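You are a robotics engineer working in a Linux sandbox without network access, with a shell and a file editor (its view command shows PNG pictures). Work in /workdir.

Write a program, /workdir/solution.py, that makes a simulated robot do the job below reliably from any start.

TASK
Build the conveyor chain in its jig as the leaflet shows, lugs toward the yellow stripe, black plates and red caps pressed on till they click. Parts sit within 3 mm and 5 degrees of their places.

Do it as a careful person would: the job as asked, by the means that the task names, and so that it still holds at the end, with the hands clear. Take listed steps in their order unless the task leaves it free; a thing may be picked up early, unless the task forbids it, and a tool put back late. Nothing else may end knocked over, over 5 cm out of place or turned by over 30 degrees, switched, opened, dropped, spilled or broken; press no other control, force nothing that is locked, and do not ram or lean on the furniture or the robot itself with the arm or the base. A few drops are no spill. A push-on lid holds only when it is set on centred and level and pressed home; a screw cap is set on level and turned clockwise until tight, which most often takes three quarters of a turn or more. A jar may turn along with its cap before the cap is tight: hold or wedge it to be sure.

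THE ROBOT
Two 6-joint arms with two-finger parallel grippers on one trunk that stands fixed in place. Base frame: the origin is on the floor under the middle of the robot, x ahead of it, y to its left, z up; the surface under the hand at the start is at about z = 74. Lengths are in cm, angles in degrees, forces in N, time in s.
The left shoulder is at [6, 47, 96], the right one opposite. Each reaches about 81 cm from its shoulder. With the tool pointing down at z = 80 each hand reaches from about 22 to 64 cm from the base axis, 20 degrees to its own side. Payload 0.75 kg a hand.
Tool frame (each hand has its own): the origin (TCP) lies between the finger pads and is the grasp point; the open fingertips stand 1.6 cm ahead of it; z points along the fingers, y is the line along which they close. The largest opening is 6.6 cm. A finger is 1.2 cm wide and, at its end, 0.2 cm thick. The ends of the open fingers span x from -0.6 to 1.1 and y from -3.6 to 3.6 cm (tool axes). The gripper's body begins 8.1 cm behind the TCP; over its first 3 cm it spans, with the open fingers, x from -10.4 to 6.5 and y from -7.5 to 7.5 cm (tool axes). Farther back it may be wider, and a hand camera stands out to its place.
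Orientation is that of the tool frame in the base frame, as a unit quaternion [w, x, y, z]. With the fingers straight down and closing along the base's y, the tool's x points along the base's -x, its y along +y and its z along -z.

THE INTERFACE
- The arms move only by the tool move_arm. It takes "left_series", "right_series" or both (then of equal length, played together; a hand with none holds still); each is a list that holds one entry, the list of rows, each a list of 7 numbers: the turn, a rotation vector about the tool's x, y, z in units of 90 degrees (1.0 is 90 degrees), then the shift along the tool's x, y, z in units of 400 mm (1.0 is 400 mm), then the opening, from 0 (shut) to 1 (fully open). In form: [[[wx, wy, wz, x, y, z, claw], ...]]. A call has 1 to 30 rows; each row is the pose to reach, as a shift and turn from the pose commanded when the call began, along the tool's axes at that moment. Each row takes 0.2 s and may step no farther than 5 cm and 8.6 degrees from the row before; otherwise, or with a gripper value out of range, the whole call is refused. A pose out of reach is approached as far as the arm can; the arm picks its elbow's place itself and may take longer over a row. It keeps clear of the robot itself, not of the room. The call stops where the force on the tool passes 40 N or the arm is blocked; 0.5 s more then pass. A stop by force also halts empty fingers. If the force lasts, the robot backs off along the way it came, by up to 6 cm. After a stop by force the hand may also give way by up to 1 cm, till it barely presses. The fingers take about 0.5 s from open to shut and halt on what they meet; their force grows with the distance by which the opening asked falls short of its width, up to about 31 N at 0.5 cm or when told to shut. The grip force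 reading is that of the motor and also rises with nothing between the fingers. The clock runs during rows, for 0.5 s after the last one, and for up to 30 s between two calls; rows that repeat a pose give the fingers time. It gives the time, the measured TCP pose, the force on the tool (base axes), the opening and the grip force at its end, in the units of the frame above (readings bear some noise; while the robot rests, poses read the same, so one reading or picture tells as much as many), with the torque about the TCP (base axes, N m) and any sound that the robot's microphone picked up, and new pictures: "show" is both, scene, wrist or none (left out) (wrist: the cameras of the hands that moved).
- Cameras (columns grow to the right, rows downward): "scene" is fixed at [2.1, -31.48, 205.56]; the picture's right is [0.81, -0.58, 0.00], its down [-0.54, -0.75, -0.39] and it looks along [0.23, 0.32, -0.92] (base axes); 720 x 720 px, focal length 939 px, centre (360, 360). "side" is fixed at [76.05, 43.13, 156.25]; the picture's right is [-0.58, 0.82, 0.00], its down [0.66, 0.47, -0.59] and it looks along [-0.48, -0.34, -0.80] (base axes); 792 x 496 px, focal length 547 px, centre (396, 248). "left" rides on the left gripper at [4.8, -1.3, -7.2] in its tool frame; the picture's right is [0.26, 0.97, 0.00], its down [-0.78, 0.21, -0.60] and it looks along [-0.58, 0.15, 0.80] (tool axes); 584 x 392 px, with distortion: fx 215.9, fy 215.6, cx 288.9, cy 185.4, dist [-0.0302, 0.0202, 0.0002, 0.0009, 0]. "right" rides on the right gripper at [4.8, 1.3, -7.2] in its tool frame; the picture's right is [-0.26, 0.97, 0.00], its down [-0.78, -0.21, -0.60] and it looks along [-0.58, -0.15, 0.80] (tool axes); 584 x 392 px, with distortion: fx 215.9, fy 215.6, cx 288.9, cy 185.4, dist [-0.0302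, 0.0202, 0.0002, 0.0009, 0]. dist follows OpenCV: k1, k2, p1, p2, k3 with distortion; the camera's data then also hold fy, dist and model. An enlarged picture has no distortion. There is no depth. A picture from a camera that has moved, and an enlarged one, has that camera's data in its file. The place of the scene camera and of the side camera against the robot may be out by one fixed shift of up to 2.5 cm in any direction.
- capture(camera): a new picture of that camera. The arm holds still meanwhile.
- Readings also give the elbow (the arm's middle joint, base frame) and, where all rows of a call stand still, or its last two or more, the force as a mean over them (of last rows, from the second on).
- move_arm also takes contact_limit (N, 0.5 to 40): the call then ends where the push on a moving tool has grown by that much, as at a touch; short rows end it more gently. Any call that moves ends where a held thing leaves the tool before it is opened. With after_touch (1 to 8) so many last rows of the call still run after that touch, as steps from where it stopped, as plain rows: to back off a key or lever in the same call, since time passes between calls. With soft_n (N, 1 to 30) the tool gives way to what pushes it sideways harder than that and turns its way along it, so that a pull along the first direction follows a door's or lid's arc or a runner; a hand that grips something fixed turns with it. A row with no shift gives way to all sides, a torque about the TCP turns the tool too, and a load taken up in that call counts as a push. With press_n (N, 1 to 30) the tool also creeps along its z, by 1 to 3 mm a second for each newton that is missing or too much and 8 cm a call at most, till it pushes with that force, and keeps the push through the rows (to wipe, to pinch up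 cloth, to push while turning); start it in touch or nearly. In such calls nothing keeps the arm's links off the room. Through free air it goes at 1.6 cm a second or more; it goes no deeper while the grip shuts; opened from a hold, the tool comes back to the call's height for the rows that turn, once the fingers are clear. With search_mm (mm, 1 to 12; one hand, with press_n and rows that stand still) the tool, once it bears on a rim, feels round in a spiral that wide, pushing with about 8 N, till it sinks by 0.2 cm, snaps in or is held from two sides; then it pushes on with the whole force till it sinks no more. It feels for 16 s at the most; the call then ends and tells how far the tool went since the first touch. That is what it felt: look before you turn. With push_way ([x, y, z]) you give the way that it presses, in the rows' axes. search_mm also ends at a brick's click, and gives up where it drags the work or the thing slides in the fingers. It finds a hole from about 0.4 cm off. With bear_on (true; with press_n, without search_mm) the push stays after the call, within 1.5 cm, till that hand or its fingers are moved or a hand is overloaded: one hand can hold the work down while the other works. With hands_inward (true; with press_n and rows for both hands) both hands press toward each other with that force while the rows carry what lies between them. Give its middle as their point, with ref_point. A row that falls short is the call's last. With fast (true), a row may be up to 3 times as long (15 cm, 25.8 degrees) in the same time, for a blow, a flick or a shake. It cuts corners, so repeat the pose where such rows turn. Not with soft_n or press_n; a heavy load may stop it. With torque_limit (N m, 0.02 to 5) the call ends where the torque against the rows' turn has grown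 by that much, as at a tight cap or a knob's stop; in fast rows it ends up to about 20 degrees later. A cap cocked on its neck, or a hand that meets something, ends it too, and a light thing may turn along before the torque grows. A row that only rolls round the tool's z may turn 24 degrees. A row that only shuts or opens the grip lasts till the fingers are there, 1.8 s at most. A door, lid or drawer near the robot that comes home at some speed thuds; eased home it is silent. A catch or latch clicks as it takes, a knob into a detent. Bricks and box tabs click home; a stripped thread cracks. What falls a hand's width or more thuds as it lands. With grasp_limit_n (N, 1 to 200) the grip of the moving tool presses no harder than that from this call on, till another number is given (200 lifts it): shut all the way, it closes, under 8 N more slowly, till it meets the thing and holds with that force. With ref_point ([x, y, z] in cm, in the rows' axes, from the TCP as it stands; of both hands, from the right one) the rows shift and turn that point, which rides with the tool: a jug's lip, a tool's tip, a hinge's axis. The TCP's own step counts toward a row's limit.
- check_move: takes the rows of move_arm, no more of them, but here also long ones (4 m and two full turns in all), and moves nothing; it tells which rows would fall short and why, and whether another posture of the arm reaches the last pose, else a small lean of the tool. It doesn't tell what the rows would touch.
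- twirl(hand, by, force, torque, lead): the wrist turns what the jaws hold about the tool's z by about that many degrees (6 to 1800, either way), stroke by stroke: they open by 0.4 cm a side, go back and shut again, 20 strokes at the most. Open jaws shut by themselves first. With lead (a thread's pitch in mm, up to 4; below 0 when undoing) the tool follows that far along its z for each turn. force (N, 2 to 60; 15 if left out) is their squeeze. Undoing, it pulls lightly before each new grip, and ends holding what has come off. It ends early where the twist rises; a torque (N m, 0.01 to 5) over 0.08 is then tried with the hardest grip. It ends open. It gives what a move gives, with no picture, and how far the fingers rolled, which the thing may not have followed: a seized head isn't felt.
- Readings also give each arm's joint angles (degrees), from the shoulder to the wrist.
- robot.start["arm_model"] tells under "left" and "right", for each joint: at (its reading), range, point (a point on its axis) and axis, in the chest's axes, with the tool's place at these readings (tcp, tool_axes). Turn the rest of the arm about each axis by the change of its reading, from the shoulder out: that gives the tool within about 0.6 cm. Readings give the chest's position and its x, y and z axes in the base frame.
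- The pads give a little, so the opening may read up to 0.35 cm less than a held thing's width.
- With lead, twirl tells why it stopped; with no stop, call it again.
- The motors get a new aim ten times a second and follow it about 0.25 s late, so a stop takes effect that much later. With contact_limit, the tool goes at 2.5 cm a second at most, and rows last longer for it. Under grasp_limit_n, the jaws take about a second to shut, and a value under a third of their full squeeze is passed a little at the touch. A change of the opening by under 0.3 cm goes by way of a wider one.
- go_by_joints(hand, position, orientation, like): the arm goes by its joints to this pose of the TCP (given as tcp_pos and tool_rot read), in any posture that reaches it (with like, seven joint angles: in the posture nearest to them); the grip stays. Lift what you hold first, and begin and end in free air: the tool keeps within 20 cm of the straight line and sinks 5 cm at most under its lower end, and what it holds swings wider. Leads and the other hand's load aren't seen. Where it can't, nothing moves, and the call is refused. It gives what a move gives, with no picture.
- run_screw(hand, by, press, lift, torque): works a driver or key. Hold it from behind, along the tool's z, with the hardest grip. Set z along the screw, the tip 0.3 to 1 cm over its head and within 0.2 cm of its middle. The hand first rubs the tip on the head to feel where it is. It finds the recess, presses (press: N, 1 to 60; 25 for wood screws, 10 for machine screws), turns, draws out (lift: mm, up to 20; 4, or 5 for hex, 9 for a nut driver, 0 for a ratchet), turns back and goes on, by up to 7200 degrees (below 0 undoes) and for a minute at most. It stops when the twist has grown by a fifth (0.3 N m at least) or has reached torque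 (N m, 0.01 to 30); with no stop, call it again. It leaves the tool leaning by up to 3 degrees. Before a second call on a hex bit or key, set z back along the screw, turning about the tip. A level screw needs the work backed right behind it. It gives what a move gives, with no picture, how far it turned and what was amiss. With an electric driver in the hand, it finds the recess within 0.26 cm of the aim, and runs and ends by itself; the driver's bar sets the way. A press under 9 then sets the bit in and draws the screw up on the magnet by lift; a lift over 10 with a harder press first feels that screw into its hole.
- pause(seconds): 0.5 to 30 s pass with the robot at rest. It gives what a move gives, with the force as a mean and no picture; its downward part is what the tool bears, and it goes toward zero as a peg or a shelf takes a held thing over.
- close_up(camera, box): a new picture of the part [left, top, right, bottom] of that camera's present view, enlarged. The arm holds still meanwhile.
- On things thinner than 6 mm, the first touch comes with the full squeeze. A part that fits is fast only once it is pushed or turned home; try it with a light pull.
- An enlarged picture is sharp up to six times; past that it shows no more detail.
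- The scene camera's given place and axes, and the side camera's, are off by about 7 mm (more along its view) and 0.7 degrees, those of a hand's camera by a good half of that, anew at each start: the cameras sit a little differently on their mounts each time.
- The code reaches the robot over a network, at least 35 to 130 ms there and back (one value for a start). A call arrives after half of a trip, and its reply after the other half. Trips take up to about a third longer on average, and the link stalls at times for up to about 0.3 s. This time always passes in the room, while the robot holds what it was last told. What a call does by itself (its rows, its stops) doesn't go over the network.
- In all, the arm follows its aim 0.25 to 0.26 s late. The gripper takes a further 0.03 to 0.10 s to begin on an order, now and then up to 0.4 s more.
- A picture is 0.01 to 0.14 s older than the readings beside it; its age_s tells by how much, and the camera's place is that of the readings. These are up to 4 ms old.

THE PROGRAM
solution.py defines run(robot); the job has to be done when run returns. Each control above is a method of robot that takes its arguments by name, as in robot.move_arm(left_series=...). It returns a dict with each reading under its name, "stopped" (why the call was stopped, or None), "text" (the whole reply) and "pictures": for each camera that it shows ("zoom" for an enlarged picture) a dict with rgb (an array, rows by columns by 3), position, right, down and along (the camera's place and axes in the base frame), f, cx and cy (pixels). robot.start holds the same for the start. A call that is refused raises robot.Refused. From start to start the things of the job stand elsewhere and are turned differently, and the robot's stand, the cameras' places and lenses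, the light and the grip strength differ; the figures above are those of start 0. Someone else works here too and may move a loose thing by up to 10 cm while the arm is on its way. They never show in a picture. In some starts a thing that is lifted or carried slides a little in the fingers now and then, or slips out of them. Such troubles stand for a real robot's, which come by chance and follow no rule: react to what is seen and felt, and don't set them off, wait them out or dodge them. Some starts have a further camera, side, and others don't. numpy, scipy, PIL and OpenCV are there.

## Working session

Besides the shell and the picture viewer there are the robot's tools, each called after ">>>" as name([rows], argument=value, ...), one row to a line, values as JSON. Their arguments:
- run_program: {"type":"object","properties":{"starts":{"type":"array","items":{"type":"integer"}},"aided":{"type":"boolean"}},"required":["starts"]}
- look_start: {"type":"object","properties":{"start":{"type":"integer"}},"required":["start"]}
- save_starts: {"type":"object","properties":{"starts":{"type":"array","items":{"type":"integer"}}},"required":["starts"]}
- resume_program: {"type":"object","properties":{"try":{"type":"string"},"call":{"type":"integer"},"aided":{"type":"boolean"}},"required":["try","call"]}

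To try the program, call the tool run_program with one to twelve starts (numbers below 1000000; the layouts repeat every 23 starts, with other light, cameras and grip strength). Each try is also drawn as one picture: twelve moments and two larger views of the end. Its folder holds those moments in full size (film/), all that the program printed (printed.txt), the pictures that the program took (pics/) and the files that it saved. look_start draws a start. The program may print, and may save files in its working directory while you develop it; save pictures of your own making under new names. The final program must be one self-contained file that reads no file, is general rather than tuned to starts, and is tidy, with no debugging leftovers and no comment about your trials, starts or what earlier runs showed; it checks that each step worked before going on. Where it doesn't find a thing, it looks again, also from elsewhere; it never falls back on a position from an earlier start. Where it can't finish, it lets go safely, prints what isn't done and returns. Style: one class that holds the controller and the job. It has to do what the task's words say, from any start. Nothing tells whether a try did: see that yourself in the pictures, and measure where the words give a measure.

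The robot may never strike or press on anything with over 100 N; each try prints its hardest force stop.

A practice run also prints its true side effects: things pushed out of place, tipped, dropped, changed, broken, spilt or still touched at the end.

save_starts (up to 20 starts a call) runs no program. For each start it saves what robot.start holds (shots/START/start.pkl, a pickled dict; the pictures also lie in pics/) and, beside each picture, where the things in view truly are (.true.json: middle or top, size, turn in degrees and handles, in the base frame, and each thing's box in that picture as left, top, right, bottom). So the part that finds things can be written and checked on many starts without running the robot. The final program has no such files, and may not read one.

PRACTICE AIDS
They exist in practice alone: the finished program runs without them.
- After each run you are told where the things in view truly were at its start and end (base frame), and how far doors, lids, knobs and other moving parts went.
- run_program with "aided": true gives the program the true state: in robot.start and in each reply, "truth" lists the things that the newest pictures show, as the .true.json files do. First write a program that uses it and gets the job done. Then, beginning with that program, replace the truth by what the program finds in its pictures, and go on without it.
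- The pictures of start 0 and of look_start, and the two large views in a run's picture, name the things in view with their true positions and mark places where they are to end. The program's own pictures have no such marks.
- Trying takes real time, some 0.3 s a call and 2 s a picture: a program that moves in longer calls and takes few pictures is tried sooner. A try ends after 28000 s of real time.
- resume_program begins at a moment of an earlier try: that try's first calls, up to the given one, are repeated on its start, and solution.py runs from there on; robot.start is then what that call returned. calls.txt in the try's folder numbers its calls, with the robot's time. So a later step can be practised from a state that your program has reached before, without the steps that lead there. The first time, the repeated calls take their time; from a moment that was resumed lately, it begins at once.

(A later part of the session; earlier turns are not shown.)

```bash
cd /workdir && wc -l src/*.py tools/dev.py && cat tools/dev.py && cat mk && cat src/00_head.py src/10_geom.py src/20_shape.py src/30_parts.py
```

```text
   23 src/00_head.py
   67 src/10_geom.py
  122 src/20_shape.py
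  133 src/30_parts.py
  175 src/40_fit.py
   86 src/45_search.py
  128 src/50_arm.py
  108 src/55_kinds.py
  254 src/60_class.py
  131 src/65_scan.py
   75 src/70_plan.py
  228 src/75_handle.py
  123 src/80_job.py
   83 tools/dev.py
 1736 total


# ======== development hooks (not part of the final program)
import pickle, time, traceback, sys, copy
np.set_printoptions(suppress=True, linewidth=200, precision=2)
LOG = []; TXT = open('log.txt', 'w'); STATE = dict(n=0, t=0, t0=time.time())
def dbg(*a): print('[%d]' % STATE['n'], *a, file=TXT, flush=True)
def fmt(T): return '(%.2f %.2f %.2f y%.1f t%.1f)' % (*T[:3, 3], yaw_of(T), tilt_of(T))
def fg(g): return '<%.1f %.1f %.1f | %.2f %.2f %.2f>' % (*np.degrees(g[:3]), *g[3:])
def who(k=2):
    f = sys._getframe(k); out = []
    while f and len(out) < 5:
        if f.f_code.co_name not in ('send', 'drive', 'follow', 'snap', 'look', 'call', 'w', '_snap', '_send'): out.append(f.f_code.co_name)
        f = f.f_back
    return '<'.join(out[:3])
class Spy:
    def __init__(s, r): s.r = r; s.start = r.start; s.Refused = r.Refused
    def __getattr__(s, name):
        def call(**k):
            STATE['n'] += 1
            r = getattr(s.r, name)(**k); STATE['last'] = r; STATE['t'] = r.get('time_s', STATE['t'])
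            if name == 'move_arm':
                odd = {a: b for a, b in r.items() if a not in s.start and 'mean force' not in a and 'allow a turn' not in a and a != 'truth'}
                if odd or r['stopped']: dbg('REPLY', r['stopped'], odd)
            elif r.get('heard'): dbg('REPLY', name, dict(heard='pic ' + str(r['heard'])))
            return r
        return call
_fit = fit
def fit(shape, guess, pictures, doubt, reach=8, hiders=(), *a, **k):
    f = _fit(shape, guess, pictures, doubt, reach, hiders, *a, **k); n = getattr(pictures[0], 'n', -1)
    name = next((q.name for q in globals().get('KINDS', []) if q.shape is shape), 'jig' if len(shape.edges) > 600 else 'other')
    LOG.append(dict(what='fit', n=n, name=name, guess=guess, pose=f.pose, score=f.score, count=f.count, camera=pictures[0].camera.copy(), who=who()))
    v = visible_edges(shape, f.pose, pictures[0], hiders)
    if len(v.index): o, w = edges_near(pictures[0], v, 3); LOG[-1]['dots'] = (v.pixels.astype(np.float32), (w * np.exp(-.5 * (o / 1.1) ** 2)).max(1).astype(np.float16))
    if f.count: dbg('  fit', name, who(), 's=%.2f n=%d' % (f.score, f.count), fmt(f.pose), fg(gap(f.pose, guess)))
    return f
__snap, __send = ChainBuilder.snap, ChainBuilder.send
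def _snap(self, arm, box):
    p = __snap(self, arm, box); p.n = STATE['n']
    LOG.append(dict(what='pic', n=p.n, side=arm.side, camera=p.camera.copy(), f=p.f, centre=p.centre, joints=arm.joints, width=arm.width, eye=arm.eye, jig=self.jig, who=who(), errors=arm.errors.copy(), built=len(self.built), held=arm.held and (arm.held.kind.name, arm.held.grip.copy()), truth=STATE['last'].get('truth')))
    return p
def _send(self, arm, aims, **k):
    q0 = arm.joints
    try: return __send(self, arm, aims, **k)
    finally:
        r = STATE['last']; c = joints_at(arm, aims[-1])
        LOG.append(dict(what='move', n=STATE['n'], side=arm.side, q0=q0, q=arm.joints, c=c, rows=len(aims), lag=arm.lag.copy(), who=who(), tool=true_tool(arm), F=r.get(arm.side + '_wrist_force'), t=STATE['t'], J=np.array(r[arm.side + '_joint angles'])[[0, 1, 3, 4, 5, 6]]))
        dbg(arm.side[0], who(), len(aims), fmt(true_tool(arm) @ pose(axes=DOWN)), 'lag', (c - arm.joints).round(1), 'F', r.get(arm.side + '_wrist_force'), 'w', arm.width)
ChainBuilder.snap, ChainBuilder.send = _snap, _send
__land = ChainBuilder.land
def w(self, arm, goal, *a, **k):
    r = __land(self, arm, goal, *a, **k); dbg('  miss', fg(gap(goal, true_tool(arm))), 'elbow %.0f' % arm.joints[2]); LOG[-1]['miss'] = gap(goal, true_tool(arm)); return r
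ChainBuilder.land = w
import io
def _known(): return list(KINDS) + list(SEATS) + [g for k in KINDS for g in k.grasps]+[g for k in KINDS for g in k.righting]
SAVED = {}; RESUME = None
def _save(job):
    ids = {id(o): i for i, o in enumerate(_known())}
    class P(pickle.Pickler):
        def persistent_id(s, o): return ids.get(id(o))
    for a in job.arms: a.view.rgb = None
    b = io.BytesIO(); P(b).dump({k: v for k, v in job.__dict__.items() if k != 'robot'}); SAVED[STATE['n']] = b.getvalue()
def _load(job, data):
    K = _known()
    class U(pickle.Unpickler):
        def persistent_load(s, i): return K[i]
    job.__dict__.update(U(io.BytesIO(data)).load())
def _hook(name):
    f = getattr(ChainBuilder, name)
    def call(self, *a, **k):
        _save(self); return f(self, *a, **k)
    setattr(ChainBuilder, name, call)
_hook('advance'); _hook('recover')
def run(robot):
    if RESUME:
        job = ChainBuilder.__new__(ChainBuilder); job.robot = Spy(robot); STATE['n'] = RESUME[1]
        _load(job, RESUME[0])
    else: job = ChainBuilder(Spy(robot))
    try: job.work()
    except Exception: print(traceback.format_exc()[-900:])
    finally:
        pickle.dump(LOG, open('log.pkl', 'wb')); pickle.dump(SAVED, open('states.pkl', 'wb'))
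        print('built', len(job.built), 'calls', STATE['n'], 'sim %.0f real %.0f cpu %.0f' % (STATE['t'], time.time() - STATE['t0'], time.process_time()))
#!/bin/sh
cd /workdir; cat src/*.py tools/dev.py $1 > solution.py
"""Builds the conveyor chain in its jig. Lengths are in cm."""
from contextlib import suppress
from itertools import islice, product
from types import SimpleNamespace

import cv2
import numpy as np
from numpy.linalg import inv, norm
from scipy.spatial import ConvexHull
from scipy.spatial.transform import Rotation

TABLE = 74.0
WORK_AREA = np.array([[17.0, -50.0], [80.0, 62.0]])
PITCH = 5.08
SHEET = 0.4
JIG_HEIGHT = 2.0
FULL_OPENING = 6.6
EMPTY = 0.15
FINGERTIP = 1.6
EDGE_NOISE = 1.5
TIPPED = 50


# ---------------------------------------------------------------- poses

UP = np.array([0.0, 0.0, 1.0])


def unit(v):
    return v / (norm(v, axis=-1, keepdims=True) + 1e-12)


def turn(vector):
    """Rotation matrix of a rotation vector in radians."""
    return cv2.Rodrigues(np.array(vector, float))[0]


def turn_of(matrix):
    return Rotation.from_matrix(matrix).as_rotvec()


def tipping(start, end):
    """The least turn that takes one direction to another."""
    return Rotation.align_vectors([end], [start])[0].as_matrix()


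def pose(position=(0, 0, 0), axes=None, yaw=0.0):
    """A 4 x 4 pose, turned by yaw degrees about the vertical."""
    out = np.eye(4)
    out[:3, :3] = turn(UP * np.radians(yaw)) @ (np.eye(3) if axes is None else axes)
    out[:3, 3] = position
    return out


def carry(frame, points):
    return np.asarray(points, float) @ frame[:3, :3].T + frame[:3, 3]


def shifted(frame, by):
    return pose(by) @ frame


def nudged(frame, step, pivot):
    """The frame turned by step[:3] about the pivot, then shifted by step[3:]."""
    axes = turn(step[:3])
    return pose(pivot - axes @ pivot + step[3:], axes) @ frame


def gap(goal, frame):
    """The turn and the shift that take the frame to the goal."""
    return np.r_[turn_of(goal[:3, :3] @ frame[:3, :3].T), goal[:3, 3] - frame[:3, 3]]


def yaw_of(frame):
    return np.degrees(np.arctan2(frame[1, 0], frame[0, 0]))


def tilt_of(frame):
    return np.degrees(np.arccos(np.clip(frame[2, 2], -1, 1)))


def spread(degrees, cm):
    """The covariance of a pose whose three turns and three shifts have these deviations."""
    return np.diag(np.r_[np.radians(degrees) * np.ones(3), cm * np.ones(3)] ** 2)


def least_at(costs):
    return np.unravel_index(costs.argmin(), costs.shape)


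# ---------------------------------------------------------------- edge models

# What an edge looks like: how log(r, g, b) changes on leaving the face that it bounds.
# Upright steel mirrors the mat, so that its foot shows only once it is tipped over.
NONE, ANY, DARK, LIGHT, RED, BLUE, YELLOW, MIRROR = range(8)
CUES = unit(np.array([[0, 0, 0], [0, 0, 0], [0.3, 1, 0.7], [-1, -0.4, -0.6], [-1, 0.7, 0.3],
                      [0.2, 0.8, -1], [-1, -0.2, 1]]))
WHEN_UPRIGHT = np.array([NONE, ANY, DARK, LIGHT, RED, BLUE, YELLOW, NONE])
WHEN_TIPPED = np.array([NONE, ANY, DARK, ANY, RED, BLUE, YELLOW, ANY])


def new_shape():
    """Edge samples, upright rods whose outline depends on the view, and convex solids that hide things."""
    return SimpleNamespace(edges=np.zeros((0, 15)), rods=np.zeros((0, 5)), solids=[])


def add_edge(shape, points, tangent, face, other, cues, lift=0.0):
    """Samples of an edge that has `face` on its left. The cues are for it as an outline and as a crease."""
    rows = np.zeros((len(points), 15))
    rows[:, 0:3], rows[:, 3:6], rows[:, 6:9], rows[:, 9:12] = points, tangent, face, other
    rows[:, 12:14], rows[:, 14] = cues, lift
    shape.edges = np.vstack([shape.edges, rows])


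def add_line(shape, a, b, face, other, cues, step=0.2):
    a, b = np.array(a, float), np.array(b, float)
    count = int(norm(b - a) / step + 0.77)
    if count and max(cues):
        add_edge(shape, a + np.outer((np.arange(count) + 0.5) / count, b - a), unit(b - a), face, other, cues)


def add_solid(shape, corners):
    planes = ConvexHull(corners).equations
    planes = planes[np.unique(planes.round(4) + 0.0, axis=0, return_index=True)[1]]
    shape.solids.append((planes, np.array(corners, float)))


def add_rim(shape, corners, z, cues, step=0.2, wall=1):
    """A level line or counter-clockwise polygon. wall: 1 for a top rim, -1 for a pocket's rim, 0 for paint."""
    corners = np.c_[corners, np.full(len(corners), z)][::-1 if wall < 0 else 1]
    for a, b in zip(corners, np.roll(corners, -1, 0) if len(corners) > 2 else corners[1:]):
        add_line(shape, a, b, UP, unit(np.cross(b - a, UP)) if wall else UP, cues, step)


def add_mouth(shape, x, radius):
    """A hole in the underside."""
    corners = circle(radius, 24) + (x, 0, 0)
    for a, b in zip(corners, np.roll(corners, -1, 0)):
        add_line(shape, a, b, -UP, -UP, (NONE, ANY))


def add_prism(shape, corners, low, high, top=(NONE, NONE), foot=NONE, step=0.2):
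    add_rim(shape, corners, high, top, step)
    base = np.c_[corners, np.full(len(corners), low)]
    for a, b in zip(base, np.roll(base, -1, 0)):
        add_line(shape, a, b, unit(np.cross(b - a, UP)), -UP, (foot, foot if foot == MIRROR else NONE), step)
    add_solid(shape, np.vstack([base, base + UP * (high - low)]))


def add_turned(shape, x, profile, step=0.15):
    """A turned piece. Its profile runs up the outside and in over the top: (radius, z, outline cue, crease cue)."""
    centre = np.array([x, 0.0, 0.0])
    top = max(point[1] for point in profile)
    path = np.array([(0.0, profile[0][1])] + [point[:2] for point in profile])
    normals = unit(np.diff(path, axis=0))[:, ::-1] * [1, -1]
    for (radius, z, *cues), below, above, after in zip(profile, normals, normals[1:], profile[1:]):
        if max(cues):
            out = circle(1.0, max(16, 4 * int(1.57 * radius / step + 0.77)))
            along = np.cross(UP, out)
            faces = [out * n[0] + UP * n[1] for n in (above, below)]
            if above[0] < -0.01:
                add_edge(shape, centre + out * radius + UP * z, -along, *faces[::-1], cues, top - z)
            else:
                add_edge(shape, centre + out * radius + UP * z, along, *faces, cues)
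        if above[0] > 0.99:
            heights = np.linspace(z + 0.1, after[1] - 0.1, int((after[1] - z) / step + 0.27))
            if cues[0] or after[2]:
                shape.rods = np.vstack([shape.rods] + [[x, 0, h, radius, after[2] or cues[0]] for h in heights])
            ring = centre + circle(radius, 12)
            add_solid(shape, np.vstack([ring + UP * z, ring + UP * after[1]]))


def add_shape(shape, part, frame, edges=True):
    """Adds another shape, which stands upright at the given pose."""
    if edges:
        rows, rods = part.edges.copy(), part.rods.copy()
        rows[:, :12] = (rows[:, :12].reshape(-1, 3) @ frame[:3, :3].T).reshape(-1, 12)
        rows[:, :3] += frame[:3, 3]
        rods[:, :3] = carry(frame, rods[:, :3])
        shape.edges, shape.rods = np.vstack([shape.edges, rows]), np.vstack([shape.rods, rods])
    shape.solids += solids_at(part, frame)


def solids_at(shape, frame):
    back = inv(frame)
    return [(planes @ back, carry(frame, corners)) for planes, corners in shape.solids]


def clearance(points, solids):
    """About how far each point is from the nearest solid or the room beneath one."""
    least = np.full(np.shape(points)[:-1], np.inf)
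    for planes, _ in solids:
        planes = planes[planes[:, 2] > -0.7]
        least = np.minimum(least, (points @ planes[:, :3].T + planes[:, 3]).max(-1))
    return least


def circle(radius, count):
    angles = np.arange(count) * 2 * np.pi / count
    return radius * np.c_[np.cos(angles), np.sin(angles), np.zeros(count)]


def oblong(x0, x1, y0, y1):
    return np.array([[x0, y0], [x1, y0], [x1, y1], [x0, y1]], float)


def link_outline(radius, x=0.0):
    angles = np.linspace(-np.pi / 2, np.pi / 2, 9)
    end = np.c_[PITCH / 2 + radius * np.cos(angles), radius * np.sin(angles)]
    return np.vstack([end, -end]) + [x, 0]


# ---------------------------------------------------------------- the things of the job

ENDS = (-PITCH / 2, PITCH / 2)
OUTLINE = link_outline(1.19)
TRAY_OUTLINE = oblong(-8.5, 8.5, -4.42, 4.42)
STRIPE = oblong(-15.52, 15.52, 2.1, 2.93)


def pin_link_shape():
    shape = new_shape()
    add_prism(shape, OUTLINE, 0, SHEET, (LIGHT, LIGHT), MIRROR)
    for x in ENDS:
        add_turned(shape, x, [(0.39, SHEET, NONE, NONE), (0.39, 4.01, ANY, ANY), (0.3, 4.1, NONE, NONE),
                              (0, 4.1, NONE, NONE)])
    return shape


def bush_link_shape():
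    shape = new_shape()
    add_prism(shape, OUTLINE, 0, SHEET, (DARK, NONE), DARK)
    for x in ENDS:
        add_turned(shape, x, [(0.745, SHEET, NONE, NONE), (0.745, 1.96, ANY, LIGHT), (0.63, 2.01, NONE, NONE),
                              (0.63, 2.34, LIGHT, LIGHT), (0.57, 2.4, NONE, NONE), (0.49, 2.4, NONE, NONE),
                              (0.44, 2.35, LIGHT, LIGHT), (0.44, 0, NONE, NONE)])
    return shape


def roller_shape():
    shape = new_shape()
    add_turned(shape, 0, [(1.43, 0.095, LIGHT, NONE), (1.43, 1.505, LIGHT, LIGHT), (1.335, 1.6, NONE, NONE),
                          (0.872, 1.6, NONE, NONE), (0.772, 1.49, LIGHT, LIGHT), (0.772, 0, NONE, NONE)])
    return shape


def black_plate_shape():
    shape = new_shape()
    add_prism(shape, OUTLINE, 0, SHEET, (DARK, NONE), DARK)
    for x in ENDS:
        add_rim(shape, circle(0.66, 24)[:, :2] + [x, 0], SHEET, (DARK, NONE), wall=-1)
    return shape


def lug_plate_shape():
    shape = new_shape()
    add_prism(shape, OUTLINE, 0, SHEET, (ANY, ANY), MIRROR)
    for x in ENDS:
        add_mouth(shape, x, 0.428)
        add_rim(shape, circle(0.428, 24)[:, :2] + [x, 0], SHEET, (ANY, ANY), wall=-1)
    add_prism(shape, oblong(-1.38, 1.38, 1.0, 2.18), 0, SHEET + 0.03)
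    add_prism(shape, oblong(-1.38, 1.38, 1.85, 2.18), 0, 1.98, (ANY, ANY), MIRROR)
    add_line(shape, (1.38, 1.25, SHEET), (1.38, 1.85, SHEET), UP, (1, 0, 0), (ANY, ANY))
    add_line(shape, (-1.38, 1.85, SHEET), (-1.38, 1.25, SHEET), UP, (-1, 0, 0), (ANY, ANY))
    return shape


def cap_shape():
    shape = new_shape()
    add_turned(shape, 0, [(0.75, 0, RED, NONE), (0.75, 1.01, RED, ANY), (0.6, 1.17, RED, NONE),
                          (0, 1.17, NONE, NONE)], 0.08)
    add_mouth(shape, 0, 0.42)
    return shape


def jig_shape():
    """Its origin is the middle of its top, and the stripe lies toward +y."""
    shape = new_shape()
    add_prism(shape, oblong(-15.98, 15.98, -2.975, 2.975), -JIG_HEIGHT, 0, (BLUE, NONE), BLUE, 0.4)
    shape.edges = shape.edges[(shape.edges[:, 1] < 2) | (shape.edges[:, 2] < -0.5)]
    add_rim(shape, STRIPE, 0.02, (YELLOW, YELLOW), 0.3, wall=0)
    for side in (-1, 1):
        add_rim(shape, link_outline(1.23, side * PITCH), 0, (ANY, ANY), wall=-1)
        add_turned(shape, side * 2.5 * PITCH, [(0.385, 0, NONE, NONE), (0.385, 1.92, ANY, ANY),
                                               (0.3, 2.0, NONE, NONE), (0, 2.0, NONE, NONE)])
        add_prism(shape, side * oblong(15, 18.18, -1.17, 1.17), -JIG_HEIGHT, 0.45 - JIG_HEIGHT, (BLUE, NONE), BLUE, 0.3)
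    return shape


def tray_shape():
    shape = new_shape()
    add_prism(shape, TRAY_OUTLINE, 0, 0.4, (LIGHT, NONE), LIGHT, 0.3)
    for side in (-1, 1):
        add_prism(shape, side * oblong(-8, 8, 2.98, 3.58), 0.4, 1.4)
    return shape


def leaflet_shape():
    """Its origin is the middle of its bottom edge, and it leans back toward +x."""
    shape = new_shape()
    corners = np.array([(14.9, 21, 25.7), (0, 21, 0), (0, -21, 0), (14.9, -21, 25.7)])
    face = unit(np.array([-25.7, 0, 14.9]))
    for a, b in zip(corners, corners[1:]):
        add_line(shape, a, b, face, face, (LIGHT, LIGHT), 0.6)
    add_solid(shape, np.vstack([corners, [(x, y, -1) for x in (0, 20) for y in (-21.5, 21.5)]]))
    return shape


def block_solids(corners, low, high):
    shape = new_shape()
    add_prism(shape, corners, low, high)
    return shape.solids


def finger_point(width, side, across, outer, rise):
    """A point of a finger, `rise` above its tip; across runs from -1 to 1, outer from 0 (the pad) to 1."""
    return np.array([across * (0.501 + 0.277 * rise) - 0.081 * rise,
                     side * (width / 2 + 0.1 * rise + outer * (0.165 + 0.352 * rise)), FINGERTIP - rise])


def fingers_shape(width):
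    shape = new_shape()
    ring = ((-1, 0), (1, 0), (1, 1), (-1, 1))
    for side in (-1, 1):
        tip, middle, root = (np.array([finger_point(width, side, *corner, rise) for corner in ring[::side]])
                             for rise in (0, 3.8, 7.1))
        add_solid(shape, np.vstack([tip, root]))
        faces = unit(np.cross(middle - tip, np.roll(tip, -1, 0) - tip))
        for k in range(4):
            add_line(shape, tip[k], middle[k], faces[k], faces[k - 1], (DARK, NONE), 0.1)
            add_line(shape, tip[k - 1], tip[k], UP, faces[k - 1], (DARK, NONE), 0.06)
    return shape


def hand_points(opening, width):
    """Points on the hand as it shuts from an opening to a width, and the room that each of them needs."""
    points = [finger_point(apart, side, across, outer, rise) for rise in (0, 0.5, 1, 1.6, 2.4, 3.4, 4.6, 6, 8)
              for apart, outer in ((width + 0.1, 0), ((width + opening) / 2, 0.5), (opening, 1))
              for side in (-1, 1) for across in (-1, 0, 1)]
    points += [(x, y * side, z) for side in (-1, 0, 1)
               for x, y, z in ((6.5, 3, -7.2), (2.5, 7.5, -8.1), (-2.5, 7.5, -8.1), (-6.5, 3, -8.1), (-10.4, 3, -8.1))]
    points = np.array(points)
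    return points, 0.3 + 0.15 * (FINGERTIP - points[:, 2])
```

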